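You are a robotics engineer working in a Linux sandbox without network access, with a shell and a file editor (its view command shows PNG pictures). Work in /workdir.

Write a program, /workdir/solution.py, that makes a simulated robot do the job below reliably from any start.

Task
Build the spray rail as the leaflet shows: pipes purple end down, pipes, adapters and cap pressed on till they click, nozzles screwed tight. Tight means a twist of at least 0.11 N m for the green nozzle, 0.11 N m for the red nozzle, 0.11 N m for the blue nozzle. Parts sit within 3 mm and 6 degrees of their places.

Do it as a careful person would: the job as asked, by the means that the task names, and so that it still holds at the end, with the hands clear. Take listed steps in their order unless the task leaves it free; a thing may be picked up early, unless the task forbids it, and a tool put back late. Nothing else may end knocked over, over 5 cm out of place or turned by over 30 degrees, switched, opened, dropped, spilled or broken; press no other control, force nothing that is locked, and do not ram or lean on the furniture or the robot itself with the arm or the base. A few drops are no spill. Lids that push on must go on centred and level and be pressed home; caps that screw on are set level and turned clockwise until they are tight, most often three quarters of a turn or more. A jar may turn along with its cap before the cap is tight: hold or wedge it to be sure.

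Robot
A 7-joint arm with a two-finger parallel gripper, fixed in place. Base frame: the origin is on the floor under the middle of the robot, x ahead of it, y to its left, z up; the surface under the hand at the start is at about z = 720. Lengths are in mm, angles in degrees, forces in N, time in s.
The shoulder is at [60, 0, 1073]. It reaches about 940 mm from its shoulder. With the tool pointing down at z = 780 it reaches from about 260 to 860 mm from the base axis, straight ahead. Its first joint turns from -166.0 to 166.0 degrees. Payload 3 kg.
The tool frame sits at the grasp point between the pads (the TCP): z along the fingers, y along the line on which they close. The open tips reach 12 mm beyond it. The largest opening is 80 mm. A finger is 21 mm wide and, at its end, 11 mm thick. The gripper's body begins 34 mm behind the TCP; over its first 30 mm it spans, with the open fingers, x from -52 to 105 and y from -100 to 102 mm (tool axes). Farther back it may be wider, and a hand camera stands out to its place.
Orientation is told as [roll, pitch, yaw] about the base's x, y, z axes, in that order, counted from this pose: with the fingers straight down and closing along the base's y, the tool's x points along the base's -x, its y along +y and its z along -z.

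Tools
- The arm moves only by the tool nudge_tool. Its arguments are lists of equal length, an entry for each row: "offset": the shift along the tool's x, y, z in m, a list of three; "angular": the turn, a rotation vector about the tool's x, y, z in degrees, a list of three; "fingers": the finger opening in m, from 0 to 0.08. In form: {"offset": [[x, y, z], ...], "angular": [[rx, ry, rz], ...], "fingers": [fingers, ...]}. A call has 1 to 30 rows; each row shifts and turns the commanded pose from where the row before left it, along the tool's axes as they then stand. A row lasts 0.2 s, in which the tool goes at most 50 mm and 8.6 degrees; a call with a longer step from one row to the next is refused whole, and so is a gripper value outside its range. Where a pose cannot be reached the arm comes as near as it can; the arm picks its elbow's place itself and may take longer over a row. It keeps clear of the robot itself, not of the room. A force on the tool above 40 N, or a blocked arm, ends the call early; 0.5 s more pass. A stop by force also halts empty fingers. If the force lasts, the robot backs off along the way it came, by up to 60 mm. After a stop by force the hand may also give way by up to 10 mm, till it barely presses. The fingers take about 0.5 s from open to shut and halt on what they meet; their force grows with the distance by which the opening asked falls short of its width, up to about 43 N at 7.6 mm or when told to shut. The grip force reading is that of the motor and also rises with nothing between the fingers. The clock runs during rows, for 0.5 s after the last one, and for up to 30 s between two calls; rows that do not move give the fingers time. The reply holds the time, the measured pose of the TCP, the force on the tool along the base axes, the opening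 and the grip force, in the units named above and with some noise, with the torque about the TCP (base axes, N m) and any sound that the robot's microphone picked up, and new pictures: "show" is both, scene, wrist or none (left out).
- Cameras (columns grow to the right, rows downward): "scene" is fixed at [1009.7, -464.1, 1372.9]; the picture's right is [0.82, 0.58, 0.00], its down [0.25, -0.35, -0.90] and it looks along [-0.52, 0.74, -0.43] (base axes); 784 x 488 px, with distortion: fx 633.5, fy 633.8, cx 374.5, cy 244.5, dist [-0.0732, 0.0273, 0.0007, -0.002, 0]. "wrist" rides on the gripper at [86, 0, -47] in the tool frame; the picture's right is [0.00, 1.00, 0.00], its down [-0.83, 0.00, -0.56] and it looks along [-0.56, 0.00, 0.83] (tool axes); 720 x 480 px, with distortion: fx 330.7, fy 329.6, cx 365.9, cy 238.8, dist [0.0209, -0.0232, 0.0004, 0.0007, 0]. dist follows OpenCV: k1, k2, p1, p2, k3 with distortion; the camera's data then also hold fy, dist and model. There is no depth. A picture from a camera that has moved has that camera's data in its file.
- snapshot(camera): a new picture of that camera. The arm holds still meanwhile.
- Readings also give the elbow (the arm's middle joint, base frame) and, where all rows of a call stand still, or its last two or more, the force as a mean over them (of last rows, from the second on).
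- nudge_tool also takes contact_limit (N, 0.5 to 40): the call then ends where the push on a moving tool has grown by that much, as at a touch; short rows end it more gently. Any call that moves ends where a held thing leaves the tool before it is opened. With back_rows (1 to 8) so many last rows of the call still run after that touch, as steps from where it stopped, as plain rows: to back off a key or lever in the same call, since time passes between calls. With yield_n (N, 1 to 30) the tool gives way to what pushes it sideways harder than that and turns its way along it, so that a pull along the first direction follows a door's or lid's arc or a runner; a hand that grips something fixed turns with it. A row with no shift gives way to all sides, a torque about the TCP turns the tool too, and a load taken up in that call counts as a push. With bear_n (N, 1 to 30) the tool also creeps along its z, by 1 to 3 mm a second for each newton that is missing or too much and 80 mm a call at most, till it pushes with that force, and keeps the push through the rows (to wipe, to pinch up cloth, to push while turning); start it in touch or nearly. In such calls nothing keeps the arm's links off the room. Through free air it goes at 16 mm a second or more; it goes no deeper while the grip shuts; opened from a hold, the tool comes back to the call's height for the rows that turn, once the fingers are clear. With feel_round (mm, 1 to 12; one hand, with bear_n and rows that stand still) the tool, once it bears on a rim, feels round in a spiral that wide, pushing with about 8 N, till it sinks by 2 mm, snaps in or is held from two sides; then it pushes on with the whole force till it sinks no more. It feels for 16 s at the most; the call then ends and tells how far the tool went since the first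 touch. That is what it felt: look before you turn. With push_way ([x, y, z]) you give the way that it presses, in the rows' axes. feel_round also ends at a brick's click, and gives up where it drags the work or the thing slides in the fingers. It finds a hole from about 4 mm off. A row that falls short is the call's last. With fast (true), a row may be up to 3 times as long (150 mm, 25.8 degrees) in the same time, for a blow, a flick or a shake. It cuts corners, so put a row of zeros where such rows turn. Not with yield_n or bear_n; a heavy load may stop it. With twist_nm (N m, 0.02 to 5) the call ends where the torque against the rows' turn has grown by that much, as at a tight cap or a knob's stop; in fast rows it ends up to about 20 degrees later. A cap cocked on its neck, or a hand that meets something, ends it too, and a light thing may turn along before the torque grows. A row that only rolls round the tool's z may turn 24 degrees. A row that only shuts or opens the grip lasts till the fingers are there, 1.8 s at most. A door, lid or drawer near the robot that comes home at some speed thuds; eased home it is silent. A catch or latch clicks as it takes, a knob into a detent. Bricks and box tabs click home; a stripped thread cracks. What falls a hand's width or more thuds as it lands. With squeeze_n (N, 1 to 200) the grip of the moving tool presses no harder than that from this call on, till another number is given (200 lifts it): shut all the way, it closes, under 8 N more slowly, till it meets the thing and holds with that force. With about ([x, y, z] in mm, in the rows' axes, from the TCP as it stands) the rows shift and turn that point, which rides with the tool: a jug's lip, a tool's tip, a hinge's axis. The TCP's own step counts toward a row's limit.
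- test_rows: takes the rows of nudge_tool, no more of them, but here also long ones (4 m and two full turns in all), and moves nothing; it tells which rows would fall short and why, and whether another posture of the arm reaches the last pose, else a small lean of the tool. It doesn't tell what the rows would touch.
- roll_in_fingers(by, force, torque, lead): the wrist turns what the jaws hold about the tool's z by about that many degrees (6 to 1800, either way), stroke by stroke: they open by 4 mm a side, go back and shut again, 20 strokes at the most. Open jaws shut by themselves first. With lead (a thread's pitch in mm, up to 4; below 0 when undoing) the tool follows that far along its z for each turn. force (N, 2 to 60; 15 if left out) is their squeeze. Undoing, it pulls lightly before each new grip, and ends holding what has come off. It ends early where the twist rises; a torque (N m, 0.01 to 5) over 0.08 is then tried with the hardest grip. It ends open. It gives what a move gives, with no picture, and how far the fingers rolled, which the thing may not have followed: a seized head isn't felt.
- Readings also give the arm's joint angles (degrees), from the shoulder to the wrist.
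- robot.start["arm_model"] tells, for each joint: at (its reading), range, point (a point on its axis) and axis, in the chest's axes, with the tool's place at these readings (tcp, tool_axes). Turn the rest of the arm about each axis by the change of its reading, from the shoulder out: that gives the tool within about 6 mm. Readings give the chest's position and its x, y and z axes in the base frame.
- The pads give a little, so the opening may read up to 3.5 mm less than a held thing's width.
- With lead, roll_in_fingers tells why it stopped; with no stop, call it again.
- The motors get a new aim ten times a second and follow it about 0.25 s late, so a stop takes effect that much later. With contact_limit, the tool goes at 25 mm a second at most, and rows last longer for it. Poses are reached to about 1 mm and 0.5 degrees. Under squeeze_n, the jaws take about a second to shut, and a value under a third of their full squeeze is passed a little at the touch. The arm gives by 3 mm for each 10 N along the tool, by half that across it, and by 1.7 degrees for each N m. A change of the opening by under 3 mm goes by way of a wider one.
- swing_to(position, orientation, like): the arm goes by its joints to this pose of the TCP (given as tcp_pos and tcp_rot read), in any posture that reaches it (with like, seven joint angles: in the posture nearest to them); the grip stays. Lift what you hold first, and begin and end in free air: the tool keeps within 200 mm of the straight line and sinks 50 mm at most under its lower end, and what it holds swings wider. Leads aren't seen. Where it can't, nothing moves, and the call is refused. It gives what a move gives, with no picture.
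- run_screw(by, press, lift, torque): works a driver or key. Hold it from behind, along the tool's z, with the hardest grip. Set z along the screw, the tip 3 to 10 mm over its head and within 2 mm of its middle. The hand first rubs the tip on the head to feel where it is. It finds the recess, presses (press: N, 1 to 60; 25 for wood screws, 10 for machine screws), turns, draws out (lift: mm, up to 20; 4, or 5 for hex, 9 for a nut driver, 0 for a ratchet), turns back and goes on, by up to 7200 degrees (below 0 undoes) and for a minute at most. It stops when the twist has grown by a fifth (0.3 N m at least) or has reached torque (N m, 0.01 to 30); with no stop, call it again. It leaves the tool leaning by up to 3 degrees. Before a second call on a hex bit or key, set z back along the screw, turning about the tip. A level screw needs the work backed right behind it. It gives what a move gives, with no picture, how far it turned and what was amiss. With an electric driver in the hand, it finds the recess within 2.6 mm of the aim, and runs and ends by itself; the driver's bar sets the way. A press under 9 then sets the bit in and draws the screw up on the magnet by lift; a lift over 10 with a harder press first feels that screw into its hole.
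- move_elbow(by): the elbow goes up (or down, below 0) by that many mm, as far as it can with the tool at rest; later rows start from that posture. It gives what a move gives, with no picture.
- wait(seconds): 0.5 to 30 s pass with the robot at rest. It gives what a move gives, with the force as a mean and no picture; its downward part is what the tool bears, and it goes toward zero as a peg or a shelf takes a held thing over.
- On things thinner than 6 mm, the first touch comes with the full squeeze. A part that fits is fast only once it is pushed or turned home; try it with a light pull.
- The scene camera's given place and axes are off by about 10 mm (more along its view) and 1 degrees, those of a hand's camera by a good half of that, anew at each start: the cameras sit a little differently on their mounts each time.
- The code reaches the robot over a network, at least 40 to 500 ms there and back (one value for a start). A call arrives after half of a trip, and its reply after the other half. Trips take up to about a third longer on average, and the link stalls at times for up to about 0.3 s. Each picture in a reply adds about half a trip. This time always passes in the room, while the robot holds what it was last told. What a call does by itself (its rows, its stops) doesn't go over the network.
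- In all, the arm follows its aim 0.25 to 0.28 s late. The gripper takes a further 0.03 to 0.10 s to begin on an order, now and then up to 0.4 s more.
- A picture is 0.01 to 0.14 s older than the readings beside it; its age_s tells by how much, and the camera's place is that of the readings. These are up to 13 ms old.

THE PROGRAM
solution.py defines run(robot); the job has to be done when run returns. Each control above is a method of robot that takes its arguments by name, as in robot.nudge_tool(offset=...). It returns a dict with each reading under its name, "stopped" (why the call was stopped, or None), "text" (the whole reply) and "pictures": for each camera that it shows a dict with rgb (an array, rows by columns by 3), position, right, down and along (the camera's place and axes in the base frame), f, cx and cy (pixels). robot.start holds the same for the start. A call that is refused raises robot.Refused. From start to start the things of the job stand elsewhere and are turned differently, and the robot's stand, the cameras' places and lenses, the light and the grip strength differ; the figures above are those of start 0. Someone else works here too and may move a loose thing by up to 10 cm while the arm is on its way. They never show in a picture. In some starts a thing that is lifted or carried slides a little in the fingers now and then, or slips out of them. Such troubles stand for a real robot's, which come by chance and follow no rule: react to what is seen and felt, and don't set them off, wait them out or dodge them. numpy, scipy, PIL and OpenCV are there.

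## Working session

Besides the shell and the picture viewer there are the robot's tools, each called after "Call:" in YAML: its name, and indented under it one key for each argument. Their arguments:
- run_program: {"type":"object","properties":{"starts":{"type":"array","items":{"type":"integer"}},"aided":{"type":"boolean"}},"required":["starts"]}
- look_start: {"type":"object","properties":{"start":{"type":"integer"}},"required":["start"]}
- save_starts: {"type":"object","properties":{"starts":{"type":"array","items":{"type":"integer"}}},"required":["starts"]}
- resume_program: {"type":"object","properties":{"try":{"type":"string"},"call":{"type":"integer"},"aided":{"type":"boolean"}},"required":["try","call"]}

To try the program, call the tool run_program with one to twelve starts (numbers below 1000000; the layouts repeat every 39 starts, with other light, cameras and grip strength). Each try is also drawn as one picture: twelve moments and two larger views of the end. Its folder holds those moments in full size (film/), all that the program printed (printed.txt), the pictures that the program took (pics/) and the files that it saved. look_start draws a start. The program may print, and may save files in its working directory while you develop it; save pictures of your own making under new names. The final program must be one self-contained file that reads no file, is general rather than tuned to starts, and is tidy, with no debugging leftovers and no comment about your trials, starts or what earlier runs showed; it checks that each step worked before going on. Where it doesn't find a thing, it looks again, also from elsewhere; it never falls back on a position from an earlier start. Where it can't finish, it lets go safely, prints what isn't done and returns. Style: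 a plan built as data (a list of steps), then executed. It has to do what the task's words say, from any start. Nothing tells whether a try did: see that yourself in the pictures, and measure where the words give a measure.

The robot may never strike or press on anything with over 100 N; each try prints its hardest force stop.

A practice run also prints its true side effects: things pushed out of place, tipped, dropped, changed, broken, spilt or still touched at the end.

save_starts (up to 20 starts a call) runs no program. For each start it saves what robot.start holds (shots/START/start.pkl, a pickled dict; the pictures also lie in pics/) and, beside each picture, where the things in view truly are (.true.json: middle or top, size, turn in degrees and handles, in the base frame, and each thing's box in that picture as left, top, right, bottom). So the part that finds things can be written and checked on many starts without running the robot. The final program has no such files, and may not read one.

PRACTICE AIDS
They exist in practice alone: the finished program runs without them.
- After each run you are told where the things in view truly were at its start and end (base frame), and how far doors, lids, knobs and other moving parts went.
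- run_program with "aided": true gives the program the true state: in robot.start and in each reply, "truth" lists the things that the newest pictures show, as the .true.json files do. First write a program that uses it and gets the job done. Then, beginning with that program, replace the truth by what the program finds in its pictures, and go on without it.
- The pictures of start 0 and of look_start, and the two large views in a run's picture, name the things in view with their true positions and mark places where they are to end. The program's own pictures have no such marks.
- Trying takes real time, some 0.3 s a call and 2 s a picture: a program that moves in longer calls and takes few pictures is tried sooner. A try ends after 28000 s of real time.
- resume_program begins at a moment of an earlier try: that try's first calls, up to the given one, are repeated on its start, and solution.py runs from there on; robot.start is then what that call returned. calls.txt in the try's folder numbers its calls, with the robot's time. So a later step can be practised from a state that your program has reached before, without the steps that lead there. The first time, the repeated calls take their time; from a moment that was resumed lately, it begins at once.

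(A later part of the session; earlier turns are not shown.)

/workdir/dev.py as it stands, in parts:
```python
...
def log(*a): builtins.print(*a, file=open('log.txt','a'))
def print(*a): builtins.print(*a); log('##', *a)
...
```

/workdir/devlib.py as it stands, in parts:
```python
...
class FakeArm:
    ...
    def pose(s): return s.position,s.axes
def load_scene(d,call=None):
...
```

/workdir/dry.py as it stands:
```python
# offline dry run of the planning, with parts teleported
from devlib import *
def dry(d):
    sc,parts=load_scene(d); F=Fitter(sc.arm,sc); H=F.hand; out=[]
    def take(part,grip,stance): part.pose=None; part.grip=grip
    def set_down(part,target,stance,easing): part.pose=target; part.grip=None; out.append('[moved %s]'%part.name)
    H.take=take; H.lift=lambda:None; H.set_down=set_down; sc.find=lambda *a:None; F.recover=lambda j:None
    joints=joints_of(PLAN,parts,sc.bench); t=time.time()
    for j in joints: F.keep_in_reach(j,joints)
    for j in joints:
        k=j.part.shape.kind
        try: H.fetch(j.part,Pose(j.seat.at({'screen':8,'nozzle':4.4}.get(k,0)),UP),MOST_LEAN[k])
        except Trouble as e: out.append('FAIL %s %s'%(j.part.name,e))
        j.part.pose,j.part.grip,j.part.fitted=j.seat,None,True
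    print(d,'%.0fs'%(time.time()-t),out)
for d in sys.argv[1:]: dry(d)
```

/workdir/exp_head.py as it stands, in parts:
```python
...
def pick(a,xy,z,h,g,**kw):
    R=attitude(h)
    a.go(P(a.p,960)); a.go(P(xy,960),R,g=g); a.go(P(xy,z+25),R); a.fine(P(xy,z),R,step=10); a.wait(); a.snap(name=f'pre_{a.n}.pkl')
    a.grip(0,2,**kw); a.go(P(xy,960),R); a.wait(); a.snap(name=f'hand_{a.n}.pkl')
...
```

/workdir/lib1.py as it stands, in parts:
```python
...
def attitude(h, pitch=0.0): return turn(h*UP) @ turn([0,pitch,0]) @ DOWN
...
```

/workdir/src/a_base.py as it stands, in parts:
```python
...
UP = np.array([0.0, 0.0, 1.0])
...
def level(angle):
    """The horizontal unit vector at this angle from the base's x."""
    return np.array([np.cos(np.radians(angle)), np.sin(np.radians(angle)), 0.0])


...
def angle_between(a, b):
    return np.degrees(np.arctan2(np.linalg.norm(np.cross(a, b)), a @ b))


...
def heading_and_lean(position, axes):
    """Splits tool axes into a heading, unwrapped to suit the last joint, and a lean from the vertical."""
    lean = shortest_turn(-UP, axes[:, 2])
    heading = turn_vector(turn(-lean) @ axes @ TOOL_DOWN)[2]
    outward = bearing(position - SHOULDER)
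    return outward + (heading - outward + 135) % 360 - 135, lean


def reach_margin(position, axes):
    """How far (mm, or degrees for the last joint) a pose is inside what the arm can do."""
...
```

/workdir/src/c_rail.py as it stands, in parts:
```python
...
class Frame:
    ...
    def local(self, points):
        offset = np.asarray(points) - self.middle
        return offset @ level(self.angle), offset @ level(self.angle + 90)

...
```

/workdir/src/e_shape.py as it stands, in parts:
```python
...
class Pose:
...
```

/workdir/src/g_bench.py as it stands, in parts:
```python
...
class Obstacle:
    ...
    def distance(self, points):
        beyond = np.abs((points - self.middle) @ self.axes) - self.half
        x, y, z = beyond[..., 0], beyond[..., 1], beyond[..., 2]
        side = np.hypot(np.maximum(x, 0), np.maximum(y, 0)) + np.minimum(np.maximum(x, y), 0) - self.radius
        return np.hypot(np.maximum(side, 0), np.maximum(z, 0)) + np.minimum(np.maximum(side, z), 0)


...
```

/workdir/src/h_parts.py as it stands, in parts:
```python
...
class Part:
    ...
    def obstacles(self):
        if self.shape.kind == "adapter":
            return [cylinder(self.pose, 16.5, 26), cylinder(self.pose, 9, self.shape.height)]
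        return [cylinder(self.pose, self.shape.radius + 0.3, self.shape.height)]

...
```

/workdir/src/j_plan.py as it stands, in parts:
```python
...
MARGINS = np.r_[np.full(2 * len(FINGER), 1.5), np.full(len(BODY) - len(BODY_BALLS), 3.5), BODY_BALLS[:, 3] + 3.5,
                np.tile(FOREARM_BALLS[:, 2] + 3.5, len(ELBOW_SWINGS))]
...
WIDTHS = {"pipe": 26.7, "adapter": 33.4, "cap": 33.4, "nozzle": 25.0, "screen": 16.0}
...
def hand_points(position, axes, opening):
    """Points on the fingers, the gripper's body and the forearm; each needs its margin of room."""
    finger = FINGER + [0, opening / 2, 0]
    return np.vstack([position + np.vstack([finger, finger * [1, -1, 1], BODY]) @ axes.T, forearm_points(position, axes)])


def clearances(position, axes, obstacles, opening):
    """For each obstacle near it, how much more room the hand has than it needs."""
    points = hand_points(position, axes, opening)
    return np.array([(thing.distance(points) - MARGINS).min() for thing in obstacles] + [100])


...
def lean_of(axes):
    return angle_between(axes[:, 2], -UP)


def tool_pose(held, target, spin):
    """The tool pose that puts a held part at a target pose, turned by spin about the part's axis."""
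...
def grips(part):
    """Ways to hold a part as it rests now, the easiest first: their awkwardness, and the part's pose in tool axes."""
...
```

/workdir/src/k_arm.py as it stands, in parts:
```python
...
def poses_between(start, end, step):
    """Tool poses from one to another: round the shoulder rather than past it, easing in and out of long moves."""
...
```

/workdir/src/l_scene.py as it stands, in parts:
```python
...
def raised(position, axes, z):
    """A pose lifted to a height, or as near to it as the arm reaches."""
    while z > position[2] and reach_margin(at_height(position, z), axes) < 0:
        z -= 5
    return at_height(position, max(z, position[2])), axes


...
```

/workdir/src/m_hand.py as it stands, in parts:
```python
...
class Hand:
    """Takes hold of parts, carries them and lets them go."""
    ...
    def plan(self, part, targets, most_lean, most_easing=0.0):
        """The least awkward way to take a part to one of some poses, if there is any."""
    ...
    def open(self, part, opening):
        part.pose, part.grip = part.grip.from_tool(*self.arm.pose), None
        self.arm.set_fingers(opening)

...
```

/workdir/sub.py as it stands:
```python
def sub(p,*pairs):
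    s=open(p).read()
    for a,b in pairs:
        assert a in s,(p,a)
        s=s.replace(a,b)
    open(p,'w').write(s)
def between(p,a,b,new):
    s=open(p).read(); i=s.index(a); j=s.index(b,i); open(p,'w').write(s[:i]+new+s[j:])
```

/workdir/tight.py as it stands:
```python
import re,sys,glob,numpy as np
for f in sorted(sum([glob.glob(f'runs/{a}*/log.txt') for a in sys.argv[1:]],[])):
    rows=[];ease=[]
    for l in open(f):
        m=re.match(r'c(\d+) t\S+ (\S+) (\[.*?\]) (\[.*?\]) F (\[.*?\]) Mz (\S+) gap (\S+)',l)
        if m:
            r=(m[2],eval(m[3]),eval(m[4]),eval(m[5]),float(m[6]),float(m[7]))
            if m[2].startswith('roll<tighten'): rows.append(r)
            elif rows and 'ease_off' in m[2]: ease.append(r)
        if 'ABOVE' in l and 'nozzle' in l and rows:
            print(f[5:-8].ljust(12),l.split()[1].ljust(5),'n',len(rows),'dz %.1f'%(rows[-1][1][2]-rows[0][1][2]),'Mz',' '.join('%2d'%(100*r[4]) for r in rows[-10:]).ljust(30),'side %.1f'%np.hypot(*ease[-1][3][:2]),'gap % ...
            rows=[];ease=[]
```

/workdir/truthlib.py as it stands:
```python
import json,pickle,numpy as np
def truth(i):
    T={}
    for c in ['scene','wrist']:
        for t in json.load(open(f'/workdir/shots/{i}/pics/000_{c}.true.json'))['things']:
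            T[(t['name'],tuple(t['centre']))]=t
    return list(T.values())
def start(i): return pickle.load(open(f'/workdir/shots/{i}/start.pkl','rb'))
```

Call:
run_program:
  starts: [5,6,8,9,11,12,13,14]
  aided: true

```text
start 5: the program ran to its end; ended at 556 s after 290 calls; force stops 0; side effects: none; picture: runs/027_start5/film.png
truly, at the start (base frame, mm): yellow screen middle [485.0, 269.0, 733.0], turned 73.0 degrees; yellow screen middle [772.0, 473.0, 733.0], turned -73.0 degrees; yellow screen middle [432.0, 549.0, 733.0], turned -115.0 degrees; long riser middle [343.0, 721.0, 792.0], turned -18.0 degrees; short riser middle [507.0, 662.0, 757.0], turned -111.0 degrees; medium riser middle [380.0, 789.0, 770.0], turned 125.0 degrees; stub pipe middle [376.0, 398.0, 746.0], turned -20.0 degrees; black adapter middle [123.0, 767.0, 741.0], turned 109.0 degrees; purple adapter middle [531.0, 437.0, 741.0], turned 91.0 degrees; grey adapter middle [425.0, 444.0, 741.0], turned 159.0 degrees; green nozzle middle [608.0, 367.0, 731.0], turned -148.0 degrees; red nozzle middle [594.0, 590.0, 731.0], turned -162.0 degrees; blue nozzle middle [387.0, 494.0, 731.0], turned 164.0 degrees; flush cap middle [448.0, 339.0, 733.0], turned 100.0 degrees; screen board middle [665.0, 318.0, 729.0], turned -45.0 degrees
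truly, at the end (base frame, mm): yellow screen middle [485.0, 269.0, 733.0], turned 73.0 degrees; yellow screen middle [432.0, 549.0, 733.0], turned -115.0 degrees; long riser middle [424.0, 658.0, 841.0], turned -19.0 degrees; short riser middle [488.0, 594.0, 816.0], turned -62.0 degrees; medium riser middle [551.0, 530.0, 828.0], turned -5.0 degrees; stub pipe middle [615.0, 467.0, 804.0], turned -29.0 degrees; black adapter middle [123.0, 767.0, 741.0], turned 109.0 degrees; purple adapter middle [488.0, 594.0, 856.0], turned 151.0 degrees; grey adapter middle [425.0, 444.0, 741.0], turned 159.0 degrees; green nozzle middle [608.0, 367.0, 731.0], turned -148.0 degrees; red nozzle middle [535.0, 346.0, 731.0], turned -111.0 degrees; blue nozzle middle [387.0, 494.0, 731.0], turned 164.0 degrees; flush cap middle [448.0, 339.0, 733.0], turned 100.0 degrees; spray rail leaflet middle [689.0, 751.0, 853.0], turned -47.0 degrees
black adapter: there is no open way across the bench
black adapter: there is no open way across the bench
black adapter: there is no open way across the bench
black adapter: there is no open way across the bench
black adapter: there is no open way across the bench
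black adapter: there is no open way across the bench
Stopped: the black adapter could not be fitted
Not done: black adapter, grey adapter, first screen, second screen, third screen, red nozzle, blue nozzle, green nozzle, flush cap

start 6: the program ran to its end; ended at 752 s after 325 calls; force stops 0; side effects: none; picture: runs/027_start6/film.png
truly, at the start (base frame, mm): yellow screen middle [291.0, 338.0, 733.0], turned -105.0 degrees; yellow screen middle [413.0, 609.0, 733.0], turned -58.0 degrees; yellow screen middle [422.0, 533.0, 733.0], turned 111.0 degrees; long riser middle [110.0, 765.0, 792.0], turned -58.0 degrees; short riser middle [349.0, 632.0, 757.0], turned -22.0 degrees; medium riser middle [109.0, 629.0, 770.0], turned -59.0 degrees; stub pipe middle [56.0, 614.0, 746.0], turned -147.0 degrees; black adapter middle [234.0, 274.0, 741.0], turned -144.0 degrees; purple adapter middle [177.0, 838.0, 741.0], turned -130.0 degrees; grey adapter middle [174.0, 467.0, 741.0], turned -27.0 degrees; green nozzle middle [196.0, 404.0, 731.0], turned 137.0 degrees; red nozzle middle [316.0, 402.0, 731.0], turned -125.0 degrees; blue nozzle middle [491.0, 505.0, 731.0], turned 84.0 degrees; flush cap middle [425.0, 387.0, 733.0], turned 173.0 degrees; screen board middle [452.0, 318.0, 729.0], turned -45.0 degrees; spray rail leaflet middle [477.0, 726.0, 853.0], turned -43.0 degrees
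truly, at the end (base frame, mm): yellow screen middle [291.0, 338.0, 733.0], turned -105.0 degrees; yellow screen middle [55.0, 502.0, 733.0], turned 32.0 degrees; yellow screen middle [422.0, 533.0, 733.0], turned 111.0 degrees; long riser middle [212.0, 658.0, 841.0], turned -68.0 degrees; short riser middle [276.0, 594.0, 816.0], turned 8.0 degrees; medium riser middle [339.0, 530.0, 828.0], turned -109.0 degrees; stub pipe middle [403.0, 467.0, 804.0], turned 122.0 degrees; black adapter middle [234.0, 274.0, 741.0], turned -144.0 degrees; purple adapter middle [177.0, 838.0, 741.0], turned -130.0 degrees; grey adapter middle [174.0, 467.0, 741.0], turned -27.0 degrees; green nozzle middle [196.0, 404.0, 731.0], turned 137.0 degrees; red nozzle middle [316.0, 402.0, 731.0], turned -125.0 degrees; blue nozzle middle [491.0, 505.0, 731.0], turned 84.0 degrees; flush cap middle [425.0, 387.0, 733.0], turned 173.0 degrees; peg board middle [28.0, 714.0, 733.0], turned -58.0 degrees; spray rail leaflet middle [477.0, 726.0, 853.0], turned -43.0 degrees
purple adapter: the hand has no room to take it
purple adapter: the hand has no room to take it
purple adapter: the hand has no room to take it
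purple adapter: the hand has no room to take it
purple adapter: the hand has no room to take it
purple adapter: the hand has no room to take it
purple adapter: the hand has no room to take it
purple adapter: the hand has no room to take it
Stopped: the purple adapter could not be fitted
Not done: purple adapter, black adapter, grey adapter, first screen, second screen, third screen, red nozzle, blue nozzle, green nozzle, flush cap

start 8: the program ran to its end; ended at 1154 s after 713 calls; force stops 0; side effects: none; picture: runs/027_start8/film.png
truly, at the start (base frame, mm): yellow screen middle [613.0, 341.0, 733.0], turned -76.0 degrees; yellow screen middle [355.0, 361.0, 733.0], turned 102.0 degrees; yellow screen middle [498.0, 547.0, 733.0], turned 22.0 degrees; long riser middle [237.0, 820.0, 792.0], turned -45.0 degrees; short riser middle [342.0, 418.0, 757.0], turned -174.0 degrees; medium riser middle [115.0, 597.0, 770.0], turned 161.0 degrees; stub pipe middle [397.0, 640.0, 746.0], turned -40.0 degrees; black adapter middle [77.0, 464.0, 741.0], turned 7.0 degrees; purple adapter middle [-32.0, 695.0, 741.0], turned -88.0 degrees; grey adapter middle [201.0, 610.0, 741.0], turned -123.0 degrees; green nozzle middle [534.0, 213.0, 731.0], turned -7.0 degrees; red nozzle middle [210.0, 390.0, 731.0], turned -121.0 degrees; blue nozzle middle [160.0, 416.0, 731.0], turned 96.0 degrees; flush cap middle [422.0, 380.0, 733.0], turned -15.0 degrees
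truly, at the end (base frame, mm): long riser middle [283.0, 658.0, 841.0], turned -6.0 degrees; short riser middle [346.0, 594.0, 816.0], turned -165.0 degrees; medium riser middle [410.0, 530.0, 828.0], turned 131.0 degrees; stub pipe middle [474.0, 467.0, 804.0], turned 0.0 degrees; black adapter middle [283.0, 658.0, 906.0], turned -12.0 degrees; purple adapter middle [346.0, 594.0, 856.0], turned -122.0 degrees; grey adapter middle [410.0, 530.0, 881.0], turned -94.0 degrees; green nozzle middle [283.0, 658.0, 928.0], turned -1.0 degrees; red nozzle middle [346.0, 594.0, 878.0], turned -149.0 degrees; blue nozzle middle [410.0, 530.0, 903.0], turned -1.0 degrees; flush cap middle [474.0, 467.0, 824.0], turned 6.0 degrees; screen board middle [523.0, 318.0, 729.0], turned -45.0 degrees; spray rail leaflet middle [494.0, 796.0, 853.0], turned -41.0 degrees
truly, parts that move: brown mailer left inner wall turns from 90 (shut) to 0 (open) degrees: 0 at the start, 0 to 0 on the way, 0 at the end
The spray rail is built.

start 9: the program ran to its end; ended at 487 s after 233 calls; force stops 0; side effects: none; picture: runs/027_start9/film.png
truly, at the start (base frame, mm): yellow screen middle [255.0, 397.0, 733.0], turned -69.0 degrees; yellow screen middle [456.0, 387.0, 733.0], turned 165.0 degrees; yellow screen middle [451.0, 327.0, 733.0], turned -77.0 degrees; long riser middle [212.0, 747.0, 792.0], turned -49.0 degrees; short riser middle [135.0, 472.0, 757.0], turned 53.0 degrees; medium riser middle [245.0, 837.0, 770.0], turned 9.0 degrees; stub pipe middle [79.0, 806.0, 746.0], turned 129.0 degrees; black adapter middle [328.0, 748.0, 741.0], turned -31.0 degrees; purple adapter middle [-78.0, 668.0, 741.0], turned -102.0 degrees; grey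 adapter middle [324.0, 431.0, 741.0], turned 36.0 degrees; green nozzle middle [282.0, 549.0, 731.0], turned -52.0 degrees; red nozzle middle [582.0, 207.0, 731.0], turned 142.0 degrees; blue nozzle middle [484.0, 549.0, 731.0], turned 116.0 degrees; flush cap middle [618.0, 450.0, 733.0], turned -13.0 degrees; peg board middle [139.0, 684.0, 733.0], turned -49.0 degrees
truly, at the end (base frame, mm): yellow screen middle [255.0, 397.0, 733.0], turned -69.0 degrees; yellow screen middle [456.0, 387.0, 733.0], turned 165.0 degrees; yellow screen middle [451.0, 327.0, 733.0], turned -77.0 degrees; long riser middle [283.0, 658.0, 841.0], turned -49.0 degrees; short riser middle [346.0, 594.0, 816.0], turned 34.0 degrees; medium riser middle [245.0, 837.0, 770.0], turned 9.0 degrees; stub pipe middle [43.0, 842.0, 733.0], turned 49.0 degrees; black adapter middle [561.0, 66.0, 741.0], turned 150.0 degrees; purple adapter middle [-78.0, 668.0, 741.0], turned -102.0 degrees; grey adapter middle [324.0, 431.0, 741.0], turned 36.0 degrees; green nozzle middle [282.0, 549.0, 731.0], turned -52.0 degrees; red nozzle middle [582.0, 207.0, 731.0], turned 142.0 degrees; blue nozzle middle [334.0, 293.0, 731.0], turned 156.0 degrees; flush cap middle [618.0, 450.0, 733.0], turned -13.0 degrees; peg board middle [139.0, 684.0, 733.0], turned -49.0 degrees
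truly, parts that move: brown mailer left inner wall turns from 90 (shut) to 0 (open) degrees: 0 at the start, 0 to 0 on the way, 0 at the end
stub pipe: the arm was stopped on its way (stopped in row 2: the held thing left the tool; the commanded pose is now the measured one)
stub pipe: the hand has no room to take it
stub pipe: the hand has no room to take it
stub pipe: the hand has no room to take it
stub pipe: the hand has no room to take it
stub pipe: the hand has no room to take it
Stopped: the stub pipe could not be fitted
Not done: stub pipe, medium riser, purple adapter, black adapter, grey adapter, first screen, second screen, third screen, red nozzle, blue nozzle, green nozzle, flush cap

start 11: the program ran to its end; ended at 1202 s after 817 calls; force stops 0; side effects: none; picture: runs/027_start11/film.png
truly, at the start (base frame, mm): yellow screen middle [723.0, 318.0, 733.0], turned -3.0 degrees; yellow screen middle [450.0, 304.0, 733.0], turned 158.0 degrees; yellow screen middle [432.0, 211.0, 733.0], turned 44.0 degrees; long riser middle [231.0, 663.0, 792.0], turned -34.0 degrees; short riser middle [120.0, 640.0, 757.0], turned 102.0 degrees; medium riser middle [117.0, 737.0, 770.0], turned 100.0 degrees; stub pipe middle [290.0, 318.0, 746.0], turned -35.0 degrees; black adapter middle [344.0, 681.0, 741.0], turned -102.0 degrees; purple adapter middle [139.0, 433.0, 741.0], turned -54.0 degrees; grey adapter middle [276.0, 819.0, 741.0], turned 123.0 degrees; green nozzle middle [466.0, 359.0, 731.0], turned -28.0 degrees; red nozzle middle [261.0, 552.0, 731.0], turned -37.0 degrees; blue nozzle middle [519.0, 306.0, 731.0], turned 103.0 degrees; flush cap middle [378.0, 234.0, 733.0], turned 70.0 degrees; peg board middle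 [176.0, 584.0, 733.0], turned -34.0 degrees
truly, at the end (base frame, mm): long riser middle [353.0, 587.0, 841.0], turned -44.0 degrees; short riser middle [417.0, 523.0, 816.0], turned 143.0 degrees; medium riser middle [481.0, 460.0, 828.0], turned 60.0 degrees; stub pipe middle [544.0, 396.0, 804.0], turned -55.0 degrees; black adapter middle [353.0, 587.0, 906.0], turned -60.0 degrees; purple adapter middle [417.0, 523.0, 856.0], turned -79.0 degrees; grey adapter middle [481.0, 460.0, 881.0], turned 151.0 degrees; green nozzle middle [353.0, 587.0, 928.0], turned 3.0 degrees; red nozzle middle [417.0, 523.0, 878.0], turned -28.0 degrees; blue nozzle middle [481.0, 460.0, 903.0], turned 76.0 degrees; flush cap middle [544.0, 396.0, 824.0], turned 99.0 degrees; screen board middle [594.0, 248.0, 729.0], turned -45.0 degrees; spray rail leaflet middle [566.0, 685.0, 853.0], turned -45.0 degrees
grey adapter: it does not sit properly in the fingers
grey adapter: it does not sit properly in the fingers
The spray rail is built.

start 12: the program ran to its end; ended at 968 s after 693 calls; force stops 0; side effects: none; picture: runs/027_start12/film.png
truly, at the start (base frame, mm): yellow screen middle [511.0, 144.0, 733.0], turned 15.0 degrees; yellow screen middle [379.0, 248.0, 733.0], turned -179.0 degrees; yellow screen middle [450.0, 330.0, 733.0], turned 12.0 degrees; long riser middle [297.0, 725.0, 792.0], turned -24.0 degrees; short riser middle [422.0, 406.0, 757.0], turned -77.0 degrees; medium riser middle [380.0, 327.0, 770.0], turned 64.0 degrees; stub pipe middle [311.0, 347.0, 746.0], turned -43.0 degrees; black adapter middle [312.0, 415.0, 741.0], turned -131.0 degrees; purple adapter middle [328.0, 511.0, 741.0], turned -45.0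 degrees; grey adapter middle [135.0, 458.0, 741.0], turned 84.0 degrees; green nozzle middle [205.0, 386.0, 731.0], turned -59.0 degrees; red nozzle middle [739.0, 383.0, 731.0], turned -56.0 degrees; blue nozzle middle [552.0, 66.0, 731.0], turned -120.0 degrees; flush cap middle [498.0, 270.0, 733.0], turned -114.0 degrees; screen board middle [629.0, 212.0, 729.0], turned -45.0 degrees
truly, at the end (base frame, mm): long riser middle [389.0, 552.0, 841.0], turned -44.0 degrees; short riser middle [452.0, 488.0, 816.0], turned -68.0 degrees; medium riser middle [516.0, 424.0, 828.0], turned 64.0 degrees; stub pipe middle [580.0, 361.0, 804.0], turned -92.0 degrees; black adapter middle [389.0, 552.0, 906.0], turned -133.0 degrees; purple adapter middle [452.0, 488.0, 856.0], turned 8.0 degrees; grey adapter middle [516.0, 424.0, 881.0], turned 38.0 degrees; green nozzle middle [389.0, 552.0, 928.0], turned -97.0 degrees; red nozzle middle [452.0, 488.0, 878.0], turned -58.0 degrees; blue nozzle middle [516.0, 424.0, 903.0], turned -111.0 degrees; flush cap middle [580.0, 361.0, 824.0], turned -84.0 degrees; screen board middle [629.0, 212.0, 729.0], turned -45.0 degrees; spray rail leaflet middle [560.0, 708.0, 853.0], turned -45.0 degrees
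The spray rail is built.

start 13: the program ran to its end; ended at 479 s after 206 calls; force stops 0; side effects: none; picture: runs/027_start13/film.png
truly, at the start (base frame, mm): yellow screen middle [393.0, 287.0, 733.0], turned -95.0 degrees; yellow screen middle [408.0, 369.0, 733.0], turned 147.0 degrees; yellow screen middle [521.0, 444.0, 733.0], turned 166.0 degrees; long riser middle [256.0, 706.0, 792.0], turned -42.0 degrees; short riser middle [161.0, 695.0, 733.0], turned -148.0 degrees; medium riser middle [219.0, 409.0, 770.0], turned 146.0 degrees; stub pipe middle [51.0, 660.0, 746.0], turned -176.0 degrees; black adapter middle [579.0, 403.0, 741.0], turned -78.0 degrees; purple adapter middle [157.0, 393.0, 741.0], turned -53.0 degrees; grey adapter middle [117.0, 686.0, 741.0], turned -147.0 degrees; green nozzle middle [393.0, 212.0, 731.0], turned -158.0 degrees; red nozzle middle [211.0, 523.0, 731.0], turned 68.0 degrees; blue nozzle middle [326.0, 458.0, 731.0], turned 156.0 degrees; flush cap middle [622.0, 336.0, 733.0], turned -81.0 degrees
truly, at the end (base frame, mm): yellow screen middle [393.0, 287.0, 733.0], turned -95.0 degrees; yellow screen middle [408.0, 369.0, 733.0], turned 147.0 degrees; yellow screen middle [521.0, 444.0, 733.0], turned 166.0 degrees; long riser middle [635.0, 119.0, 782.0], turned -102.0 degrees; short riser middle [161.0, 695.0, 733.0], turned -148.0 degrees; medium riser middle [219.0, 409.0, 770.0], turned 146.0 degrees; stub pipe middle [-17.0, 572.0, 746.0], turned -176.0 degrees; black adapter middle [579.0, 403.0, 741.0], turned -78.0 degrees; purple adapter middle [157.0, 393.0, 741.0], turned -53.0 degrees; green nozzle middle [393.0, 212.0, 731.0], turned -158.0 degrees; red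 nozzle middle [309.0, 360.0, 731.0], turned 128.0 degrees; blue nozzle middle [326.0, 458.0, 731.0], turned 156.0 degrees; flush cap middle [622.0, 336.0, 733.0], turned -81.0 degrees; peg board middle [192.0, 635.0, 733.0], turned -42.0 degrees
truly, parts that move: brown mailer left inner wall turns from 90 (shut) to 0 (open) degrees: 0 at the start, 0 to 0 on the way, 0 at the end
short riser: something has been moved
short riser: it cannot be taken in a grip that suits its place
short riser: the hand has no room to take it
short riser: the hand has no room to take it
short riser: the hand has no room to take it
short riser: the hand has no room to take it
Stopped: the short riser could not be fitted
Not done: short riser, long riser, stub pipe, medium riser, purple adapter, black adapter, grey adapter, first screen, second screen, third screen, red nozzle, blue nozzle, green nozzle, flush cap

start 14: the program ran to its end; ended at 1056 s after 691 calls; force stops 0; side effects: none; picture: runs/027_start14/film.png
truly, at the start (base frame, mm): yellow screen middle [393.0, 410.0, 733.0], turned 139.0 degrees; yellow screen middle [458.0, 569.0, 733.0], turned 175.0 degrees; yellow screen middle [459.0, 414.0, 733.0], turned 79.0 degrees; long riser middle [204.0, 801.0, 792.0], turned -38.0 degrees; short riser middle [171.0, 541.0, 757.0], turned -171.0 degrees; medium riser middle [277.0, 720.0, 770.0], turned 74.0 degrees; stub pipe middle [251.0, 405.0, 746.0], turned 73.0 degrees; black adapter middle [589.0, 395.0, 741.0], turned -29.0 degrees; purple adapter middle [337.0, 509.0, 741.0], turned -27.0 degrees; grey adapter middle [249.0, 591.0, 741.0], turned -16.0 degrees; green nozzle middle [302.0, 283.0, 731.0], turned -174.0 degrees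; red nozzle middle [480.0, 310.0, 731.0], turned 88.0 degrees; blue nozzle middle [358.0, 249.0, 731.0], turned 29.0 degrees; flush cap middle [354.0, 443.0, 733.0], turned 32.0 degrees; peg board middle [144.0, 726.0, 733.0], turned -38.0 degrees
truly, at the end (base frame, mm): long riser middle [318.0, 622.0, 841.0], turned -19.0 degrees; short riser middle [382.0, 559.0, 816.0], turned 169.0 degrees; medium riser middle [445.0, 495.0, 828.0], turned 33.0 degrees; stub pipe middle [509.0, 431.0, 804.0], turned 53.0 degrees; black adapter middle [318.0, 622.0, 906.0], turned -75.0 degrees; purple adapter middle [382.0, 559.0, 856.0], turned 8.0 degrees; grey adapter middle [445.0, 495.0, 881.0], turned 27.0 degrees; green nozzle middle [318.0, 622.0, 928.0], turned 176.0 degrees; red nozzle middle [382.0, 559.0, 878.0], turned 81.0 degrees; blue nozzle middle [445.0, 495.0, 903.0], turned 8.0 degrees; flush cap middle [509.0, 431.0, 824.0], turned 82.0 degrees; spray rail leaflet middle [639.0, 623.0, 853.0], turned -46.0 degrees; screen board middle [559.0, 283.0, 729.0], turned -45.0 degrees
The spray rail is built.
```

```bash
cd /workdir
./sl 027_start5 170 | head -14;  ./sl 027_start5 170 | awk '/STEP black/{p=1} p' | head -5; echo; ./sl 027_start6 170 | head -12 ; echo; ./sl 027_start9 170 | awk '/STEP stub/{p=1} p' | head -12; echo;  ./sl 027_start13 190 | grep -v "None$" | head -50
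```

```text
   SEARCH cpu 37 missing []
   BENCH [519.8, 562.5, 793.0] -45.0 [[-556.0, 592.0], [-292.0, 600.0]] [[424.3, 657.9], [488.0, 594.3], [551.7, 530.7], [615.4, 467.1]] [-3.49  8.14  1.13 -0.38 -0.21 -0
   PLAN third screen cpu 4.0 cost 42.3 grip [15.0, 0.0, 26.0] slant 30 easing 0 pick h40 lean 30 open 32 place h60 lean 30 open 32
   GRIP third screen [15.7, 0.0, 26.7] [-50.2, 0.0, -86.5] TRUE [772.0, 473.0, 733.0] tilt 0 err [0.4, 0.8, 0.0]
   HELD third screen [15.4, 0.0, 26.1] [-50.2, 0.0, -86.5] scr 0.37 scr 0.50 scr 0.50 scr 0.49 TRUE [646.0, 119.0, 773.0] tilt 1 err [0.4, 0.9, 0.8]
   PLAN red nozzle cpu 7.3 None
   PLAN red nozzle cpu 9.1 None
   PLAN red nozzle cpu 8.3 None
   PLAN short riser cpu 0.9 cost 9.2 grip [5.6, 0.0, 63.8] slant 5 easing 0 pick h50 lean 5 open 43 place h130 lean 5 open 43
   GRIP short riser [5.2, -0.0, 63.8] [-8.7, 0.0, -99.6] TRUE [507.0, 662.0, 757.0] tilt 0 err [-0.3, 0.8, 0.5]
   HELD short riser [4.6, 0.0, 63.8] [-8.7, 0.0, -99.6] pip 0.36 pip 0.35 pip 0.36 pip 0.36 TRUE [152.0, 619.0, 798.0] tilt 1 err [-0.4, 0.7, 0.1]
   PLAN red nozzle cpu 5.5 cost 107.5 grip [1.9, 0.0, 21.9] slant 5 easing 0 pick h30 lean 5 open 41 place h80 lean 5 open 41
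   GRIP red nozzle [1.4, -0.0, 22.0] [-8.5, -0.0, -99.6] TRUE [594.0, 590.0, 731.0] tilt 0 err [0.2, 0.9, 0.7]
   HELD red nozzle [1.4, -0.0, 22.0] [-8.5, -0.0, -99.6] noz 0.40 noz 0.40 noz 0.42 noz 0.42 TRUE [537.0, 345.0, 769.0] tilt 0 err [0.4, 0.0, 0.5]
== STEP black adapter call 264 real 16:38:41
   PLAN black adapter cpu 3.4 cost 13.7 grip [0.0, 0.0, 20.0] slant 0 easing 0 pick h130 lean 0 open 49 place h110 lean 0 open 49
## black adapter: there is no open way across the bench
   PLAN black adapter cpu 3.1 cost 13.7 grip [0.0, 0.0, 20.0] slant 0 easing 0 pick h130 lean 0 open 49 place h110 lean 0 open 49
## black adapter: there is no open way across the bench

   SEARCH cpu 41 missing []
     > grey adapter 0.29 [174.0, 466.5, 741.0] tilt 0 light -0.57
   BENCH [307.4, 562.1, 793.0] -45.0 [[-556.0, 596.0], [-292.0, 428.0]] [[212.0, 657.6], [275.6, 593.9], [339.2, 530.2], [402.8, 466.5]] [-1.14 -0.06  0.51  0.35  0.26 -0
   PLAN purple adapter cpu 6.9 None
   PLAN purple adapter cpu 6.5 None
   PLAN purple adapter cpu 7.1 None
   PLAN long riser cpu 0.4 cost 3.4 grip [0.0, 0.0, 114.0] slant 0 easing 0 pick h130 lean 0 open 43 place h70 lean 0 open 43
   GRIP long riser [1.2, -0.0, 114.3] [-0.3, 0.0, -100.0] TRUE [110.0, 765.0, 792.0] tilt 0 err [-1.0, 0.1, 0.5]
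   HELD long riser [1.1, 0.0, 114.3] [-0.3, -0.0, -100.0] pip 0.29 pip 0.32 pip 0.29 pip 0.32 TRUE [588.0, 218.0, 822.0] tilt 0 err [0.2, -0.1, -0.1]
   PLAN purple adapter cpu 4.9 None
   PLAN purple adapter cpu 5.5 None
   PLAN purple adapter cpu 4.6 None

== STEP stub pipe call 145 real 16:34:50
   PLAN stub pipe cpu 3.2 cost 18.0 grip [7.1, 0.0, 40.4] slant 10 easing 0 pick h100 lean 10 open 43 place h90 lean 10 open 43
   GRIP stub pipe [7.6, 0.0, 40.2] [-17.5, -0.0, -98.5] TRUE [79.0, 806.0, 746.0] tilt 0 err [0.6, -0.1, 0.0]
## stub pipe: the arm was stopped on its way (stopped in row 2: the held thing left the tool; the commanded pose is now the measured one)
   SEARCH cpu 4 missing []
     > stub pipe 0.48 [42.8, 841.5, 733.4] tilt 90 light -0.33
   PLAN stub pipe cpu 0.4 None
   PLAN stub pipe cpu 1.4 None
   PLAN stub pipe cpu 1.7 None
   PLAN stub pipe cpu 2.0 None
   SEARCH cpu 4 missing []
     > stub pipe 0.46 [42.9, 841.6, 733.4] tilt 90 light -0.35

   SEARCH cpu 45 missing []
     > short riser 0.39 [161.4, 694.5, 733.4] tilt 90 light -0.34
   BENCH [378.7, 491.4, 793.0] -45.0 [[-556.0, 596.0], [-292.0, 432.0]] [[283.1, 586.8], [346.8, 523.2], [410.5, 459.6], [474.2, 396.0]] [-0.58  1.77 -1.16  0.43  0.15 -0.24]
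== STEP short riser call 33 real 16:31:04
   PLAN grey adapter cpu 0.8 cost 7.0 grip [0.0, 0.0, 20.0] slant 0 easing 0 pick h40 lean 0 open 49 place h50 lean 0 open 49
   SEARCH cpu 2 missing []
     > grey adapter 0.34 [66.2, 733.9, 741.0] tilt 0 light -0.69
   CHECK False pip 0.48 pip 0.61 ada 0.03
## short riser: something has been moved
   PLAN long riser cpu 0.3 cost 0.0 grip [0.0, 0.0, 114.0] slant 0 easing 0 pick h120 lean 0 open 43 place h60 lean 0 open 43
   GRIP long riser [-1.1, -0.0, 114.3] [0.5, 0.0, -100.0] TRUE [256.0, 706.0, 792.0] tilt 0 err [-0.7, -0.1, 0.5]
   HELD long riser [-1.7, 0.0, 114.3] [0.5, 0.0, -100.0] pip 0.23 pip 0.21 pip 0.21 pip 0.22 TRUE [636.0, 119.0, 821.0] tilt 1 err [0.1, 0.7, 0.2]
   PLAN stub pipe cpu 0.2 cost 0.1 grip [0.0, 0.0, 41.0] slant 0 easing 0 pick h140 lean 0 open 43 place h140 lean 0 open 43
   GRIP stub pipe [-0.5, 0.0, 41.1] [0.0, -0.0, -100.0] TRUE [51.0, 660.0, 746.0] tilt 0 err [0.4, 0.4, 0.0]
   HELD stub pipe [-0.7, 0.0, 41.1] [-0.0, 0.0, -100.0] pip 0.22 pip 0.22 pip 0.28 pip 0.33 TRUE [-16.0, 572.0, 786.0] tilt 0 err [-0.4, -0.6, -0.3]
   PLAN grey adapter cpu 0.8 cost 6.1 grip [0.0, 0.0, 20.0] slant 0 easing 0 pick h130 lean 0 open 49 place h50 lean 0 open 49
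   GRIP grey adapter [-0.4, 0.0, 20.0] [0.0, 0.0, -100.0] TRUE [66.0, 734.0, 741.0] tilt 0 err [0.3, -0.7, -0.0]
   HELD grey adapter [-1.9, 0.0, 20.0] [0.0, 0.0, -100.0] ada 0.22 ada 0.22 ada 0.21 ada 0.22 TRUE [522.0, 36.0, 781.0] tilt 1 err [0.5, -0.3, 0.1]
   PLAN red nozzle cpu 3.6 cost 13.2 grip [0.0, 0.0, 22.0] slant 0 easing 0 pick h60 lean 0 open 41 place h120 lean 0 open 41
   GRIP red nozzle [0.7, -0.0, 22.8] [-0.2, 0.0, -100.0] TRUE [211.0, 523.0, 731.0] tilt 0 err [-0.4, -0.0, 0.7]
   HELD red nozzle [0.9, 0.0, 22.8] [-0.2, 0.0, -100.0] noz 0.45 noz 0.45 noz 0.46 noz 0.47 TRUE [310.0, 360.0, 771.0] tilt 0 err [0.4, -0.6, 0.2]
## short riser: it cannot be taken in a grip that suits its place
   SEARCH cpu 4 missing []
     > short riser 0.50 [161.2, 694.7, 733.4] tilt 90 light -0.35
## short riser: the hand has no room to take it
   SEARCH cpu 4 missing []
     > short riser 0.48 [161.2, 694.7, 733.4] tilt 90 light -0.36
## short riser: the hand has no room to take it
   SEARCH cpu 4 missing []
     > short riser 0.50 [161.2, 694.8, 733.4] tilt 90 light -0.33
## short riser: the hand has no room to take it
   SEARCH cpu 4 missing []
     > short riser 0.48 [161.3, 694.8, 733.4] tilt 90 light -0.35
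## short riser: the hand has no room to take it
## Stopped: the short riser could not be fitted
## Not done: short riser, long riser, stub pipe, medium riser, purple adapter, black adapter, grey adapter, first screen, second screen, third screen, red nozzle, blue nozzle, green nozzle, 
```

```bash
cd /workdir && cat > t.py <<'E'
import cv2,numpy as np
ims=[cv2.imread(f'runs/027_start{s}/film.png')[600:,:] for s in (6,9,13)]
cv2.imwrite('v/m.png',np.vstack(ims))
E
rm -f v/m.png; python t.py
```

```text
(no output)
```

View /workdir/v/m.png

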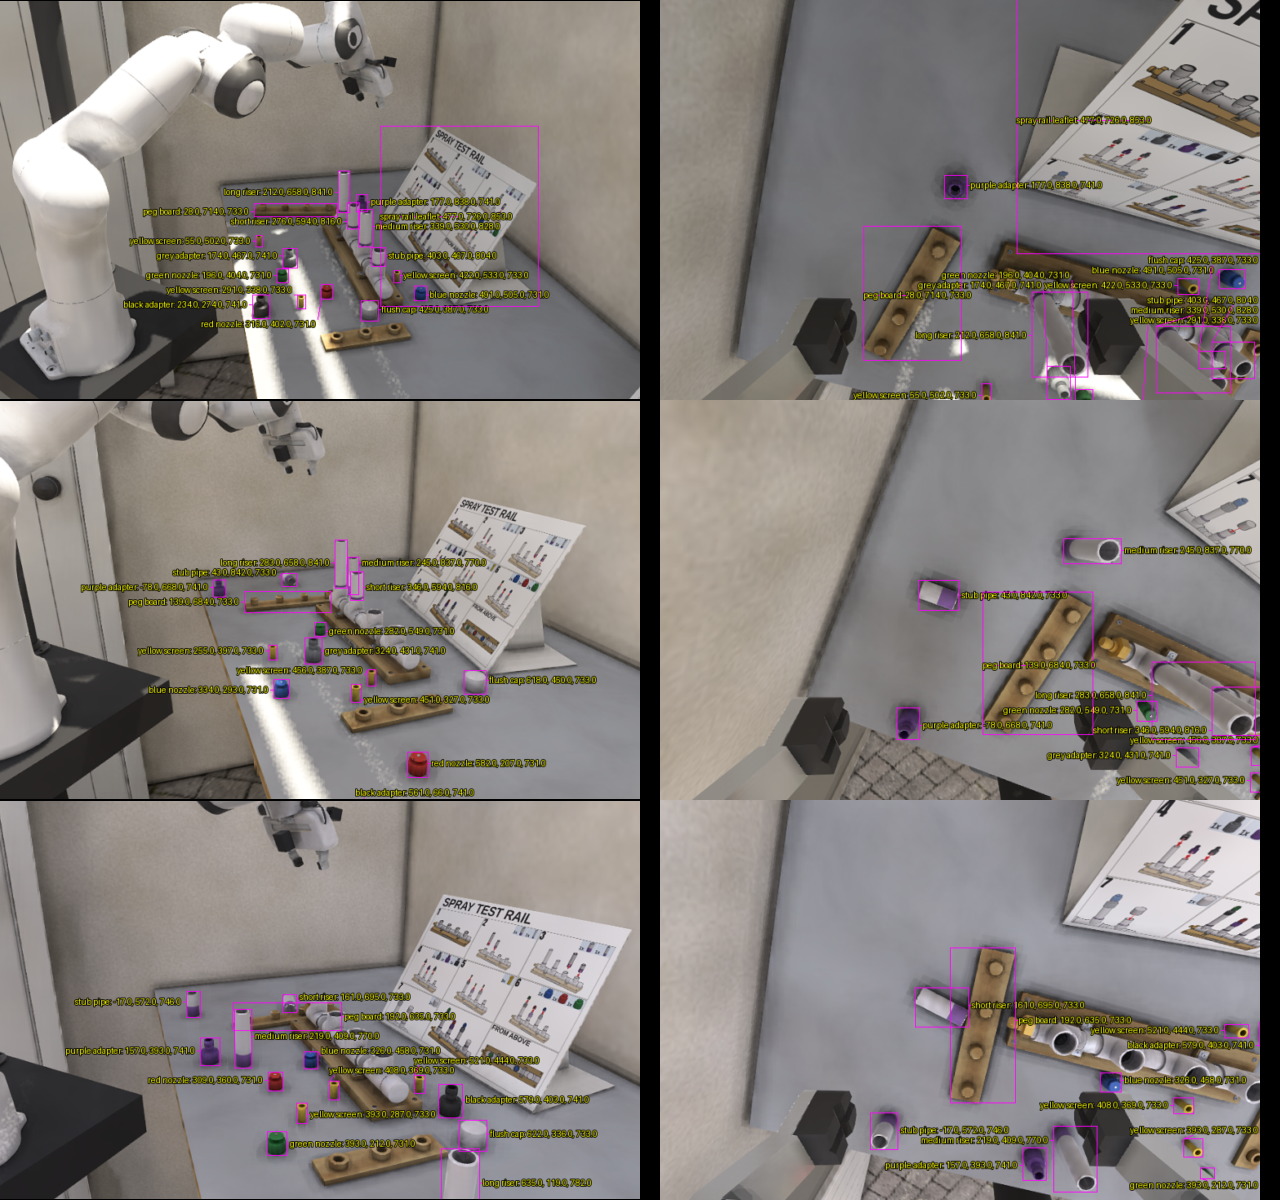

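```bash
cd /workdir && cat > why.py <<'E'
from devlib import *
def oname(sc,o):
    b=sc.bench
    for k in ('flats','walls','manifold'):
        for i,x in enumerate(getattr(b,k)):
            if np.allclose(o.middle,x.middle) and np.allclose(o.half,x.half): return k+str(i)
    return ('table' if o.half[0]>1500 else 'obs')+str(np.round(b.rail.local(o.middle)))
def why(sc,p,n=6,gl=None):
    obs=sc.obstacles(p); res=[]; w=WIDTHS[p.shape.kind]+9
    for c,g in gl or grips(p):
        for spin in range(0,360,10):
            pos,ax=tool_pose(g,p.pose,spin)
            r=min(reach_margin(pos,ax),reach_margin(pos+130*UP,ax))
            if r>-25 and abs(ax[2,1])<.45 and lean_of(ax)<70:
                cl=clearances(pos,ax,obs,w); k=cl.argmin(); pts=hand_points(pos,ax,w); i=(obs[k].distance(pts)-MARGINS).argmin()
                res.append((min(cl.min(),r),cl.min(),r,c,lean_of(ax),heading_and_lean(pos,ax)[0],angle_between(g.axis,-UP)*np.sign(g.axis[0]),g.foot.round(),oname(sc,obs[k]),((pts[i]-pos)@ax).round()))
    print(p.name,np.round(sc.bench.rail.local(p.pose.foot)),'axis',p.pose.axis,'cols: min clear reach cost lean heading slant')
    for r in sorted(res,key=lambda r:-r[0])[:n]: print('  ',np.round(r[1:7]),*r[7:])
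if __name__=='__main__':
    sc,parts=load_scene('027_start6',0); why(sc,parts['purple adapter'])
    sc,parts=load_scene('027_start9',145); p=parts['stub pipe']; a=level(49+90); p.pose=Pose(np.array([43,842,733.4])-26*a,a); why(sc,p)
    sc,parts=load_scene('027_start13',0); p=parts['short riser']
    for n in ('grey adapter','stub pipe','long riser'): parts[n].pose=None
    why(sc,p)
    sc,parts=load_scene('027_start5',264); p=parts['black adapter']
    print([l for l in open('runs/027_start5/log.txt') if l.startswith('c26')][:4])
E
python why.py
```

```text
purple adapter [-287.  102.] axis [0. 0. 1.] cols: min clear reach cost lean heading slant
   [-10.  -7.  20.  20. 250.  20.] [-9.  0. 23.] obs[-284.    3.] [   0.    0. -140.]
   [ -8. -11.  30.  20. 250.  20.] [-12.  -0.  22.] obs[-284.    3.] [   0.    0. -140.]
   [-10. -12.  20.  20. 250.  20.] [-11.  -0.  17.] obs[-284.    3.] [   0.    0. -140.]
   [-12.  -8.  10.  20. 250.  20.] [-7.  0. 19.] obs[-284.    3.] [   0.    0. -140.]
   [-13. -11.  20.  20. 260.  20.] [-11.  -0.  17.] obs[-284.    3.] [  0. -54. -84.]
   [-13. -10.  30.  20. 260.  20.] [-12.  -0.  22.] obs[-284.    3.] [  0. -54. -84.]
stub pipe [-409.  -37.] axis [-0.75  0.66  0.  ] cols: min clear reach cost lean heading slant
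short riser [-261.  -19.] axis [-0.52  0.85  0.  ] cols: min clear reach cost lean heading slant
   [  2.  21.  15.  22. 120. -70.] [57. -0. 31.] table[0. 0.] [-11.  30.  12.]
   [  2.  16.  25.  22. 120. -70.] [63. -0. 34.] table[0. 0.] [-11.  30.  12.]
   [  7.   2.  15.  20. 122. -70.] [57. -0. 31.] table[0. 0.] [-10.  18.  12.]
   [  4.   1.  14.  20. 122. -70.] [58. -0. 28.] table[0. 0.] [-10.  18.  12.]
   [  0.   1.  12.  20. 122. -70.] [59. -0. 25.] table[0. 0.] [-10.  18.  12.]
   [ -1.  21.  14.  22. 120. -70.] [58. -0. 28.] table[0. 0.] [-11.  30.  12.]
['c26 t45.5 picture<look<look_from [394.4, 691.0, 997.3] [-0.3, 19.2, -152.9] F [-0.2, -0.5, 0.6] Mz -0.04 gap 80.2 J [46, 39, 26, 81, -36, 53, -122] \n', 'c260 t483.1 bear<ramp_push<ease_off [487.9, 593.6, 854.7] [-0.5, 0.1, 110.0] F [2.5, 1.4, 0.1] Mz -0.02 gap 31.7 J [54, 47, 1, 80, -1, 52, -55] \n', 'c261 t484.2 set_fingers<open<let_go [487.1, 593.1, 854.0] [0.1, 0.1, 109.5] F [0.3, 0.2, 0.7] Mz -0.03 gap 49.8 J [53, 47, 1, 80, -1, 53, -55] \n', 'c262 t486.1 move_freely<let_go<press [486.8, 595.4, 908.1] [0.1, 0.1, 109.5] F [0.4, -0.9, 0.3] Mz 0.0 gap 49.8 J [53, 43, 2, 79, -1, 58, -54] \n']
```

```bash
cd /workdir && cat > t.py <<'E'
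from why import *
sc,parts=load_scene('027_start6',0); parts['long riser'].pose=None; why(sc,parts['purple adapter'],8)
print([round(reach_margin(np.array([177,838,740.]),attitude(82,l))) for l in (-40,-30,-20,-10,0,10,20,30,40)])
sc,parts=load_scene('027_start5',264); p=parts['black adapter']
sc.arm.position=np.array([486.8,595.4,908.1]); sc.arm.axes=attitude(109.5); sc.arm.opening=49
c=Hand(sc.arm,sc).plan(p,[Pose(np.array([424,658,885.]),UP)],50); print(c.pick.position)
for z in (900,950,1000,1050):
    s,e=raised(*sc.arm.pose,z),raised(c.pick.position+110*UP,c.pick.axes,z); obs=sc.obstacles()
    R=[(clearances(*q,obs,49).min(),oname(sc,obs[clearances(*q,obs,49)[:-1].argmin()])) for q in [s]+poses_between(s,e,25)]
    print(z,s[0][2],e[0][2],min(R),np.argmin([r[0] for r in R]),len(R))
E
python t.py; grep test_rows runs/027_start6/log.txt | head -3 | cut -c1-300
```

```text
purple adapter [-287.  102.] axis [0. 0. 1.] cols: min clear reach cost lean heading slant
   [  6.  -3.  30.  20.  70. -20.] [ 5. -0. 25.] walls3 [ -27. -100.  -34.]
   [  6.  -3.  30.  20. 250.  20.] [-5.  0. 25.] walls3 [ 27. 102. -34.]
   [ -3.  -3.  38.  30. 220.  30.] [-9.  0. 24.] obs[-187.  -93.] [ -85.   88. -210.]
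   [  4.  -4.  20.  20.  70. -20.] [ 3. -0. 20.] table[0. 0.] [10. 21. 12.]
   [  3.  -4.  20.  20. 250.  20.] [-3.  0. 20.] walls3 [ 27. 102. -34.]
   [ -5.  -3.  20.  20. 260.  20.] [-3.  0. 20.] walls3 [ 27. 102. -34.]
   [ -5.  -2.  30.  20. 260.  20.] [-5.  0. 25.] walls3 [ 27. 102. -34.]
   [ -4.  -6.  28.  30. 220.  30.] [-12.   0.  22.] obs[-187.  -93.] [ -87.   86. -210.]
[19, 10, -8, -33, -64, -99, -136, -175, -214]
[124.05 766.72 740.  ]
900 908.1 900.0 (np.float64(-10.160715429057701), 'obs[-135.    0.]') 5 19
950 950.0 950.0 (np.float64(8.869005297435194), 'walls0') 18 19
1000 1000.0 1000.0 (np.float64(8.869005297435308), 'walls0') 18 19
1050 1050.0 1045.0 (np.float64(8.869005297435308), 'walls0') 18 19
```

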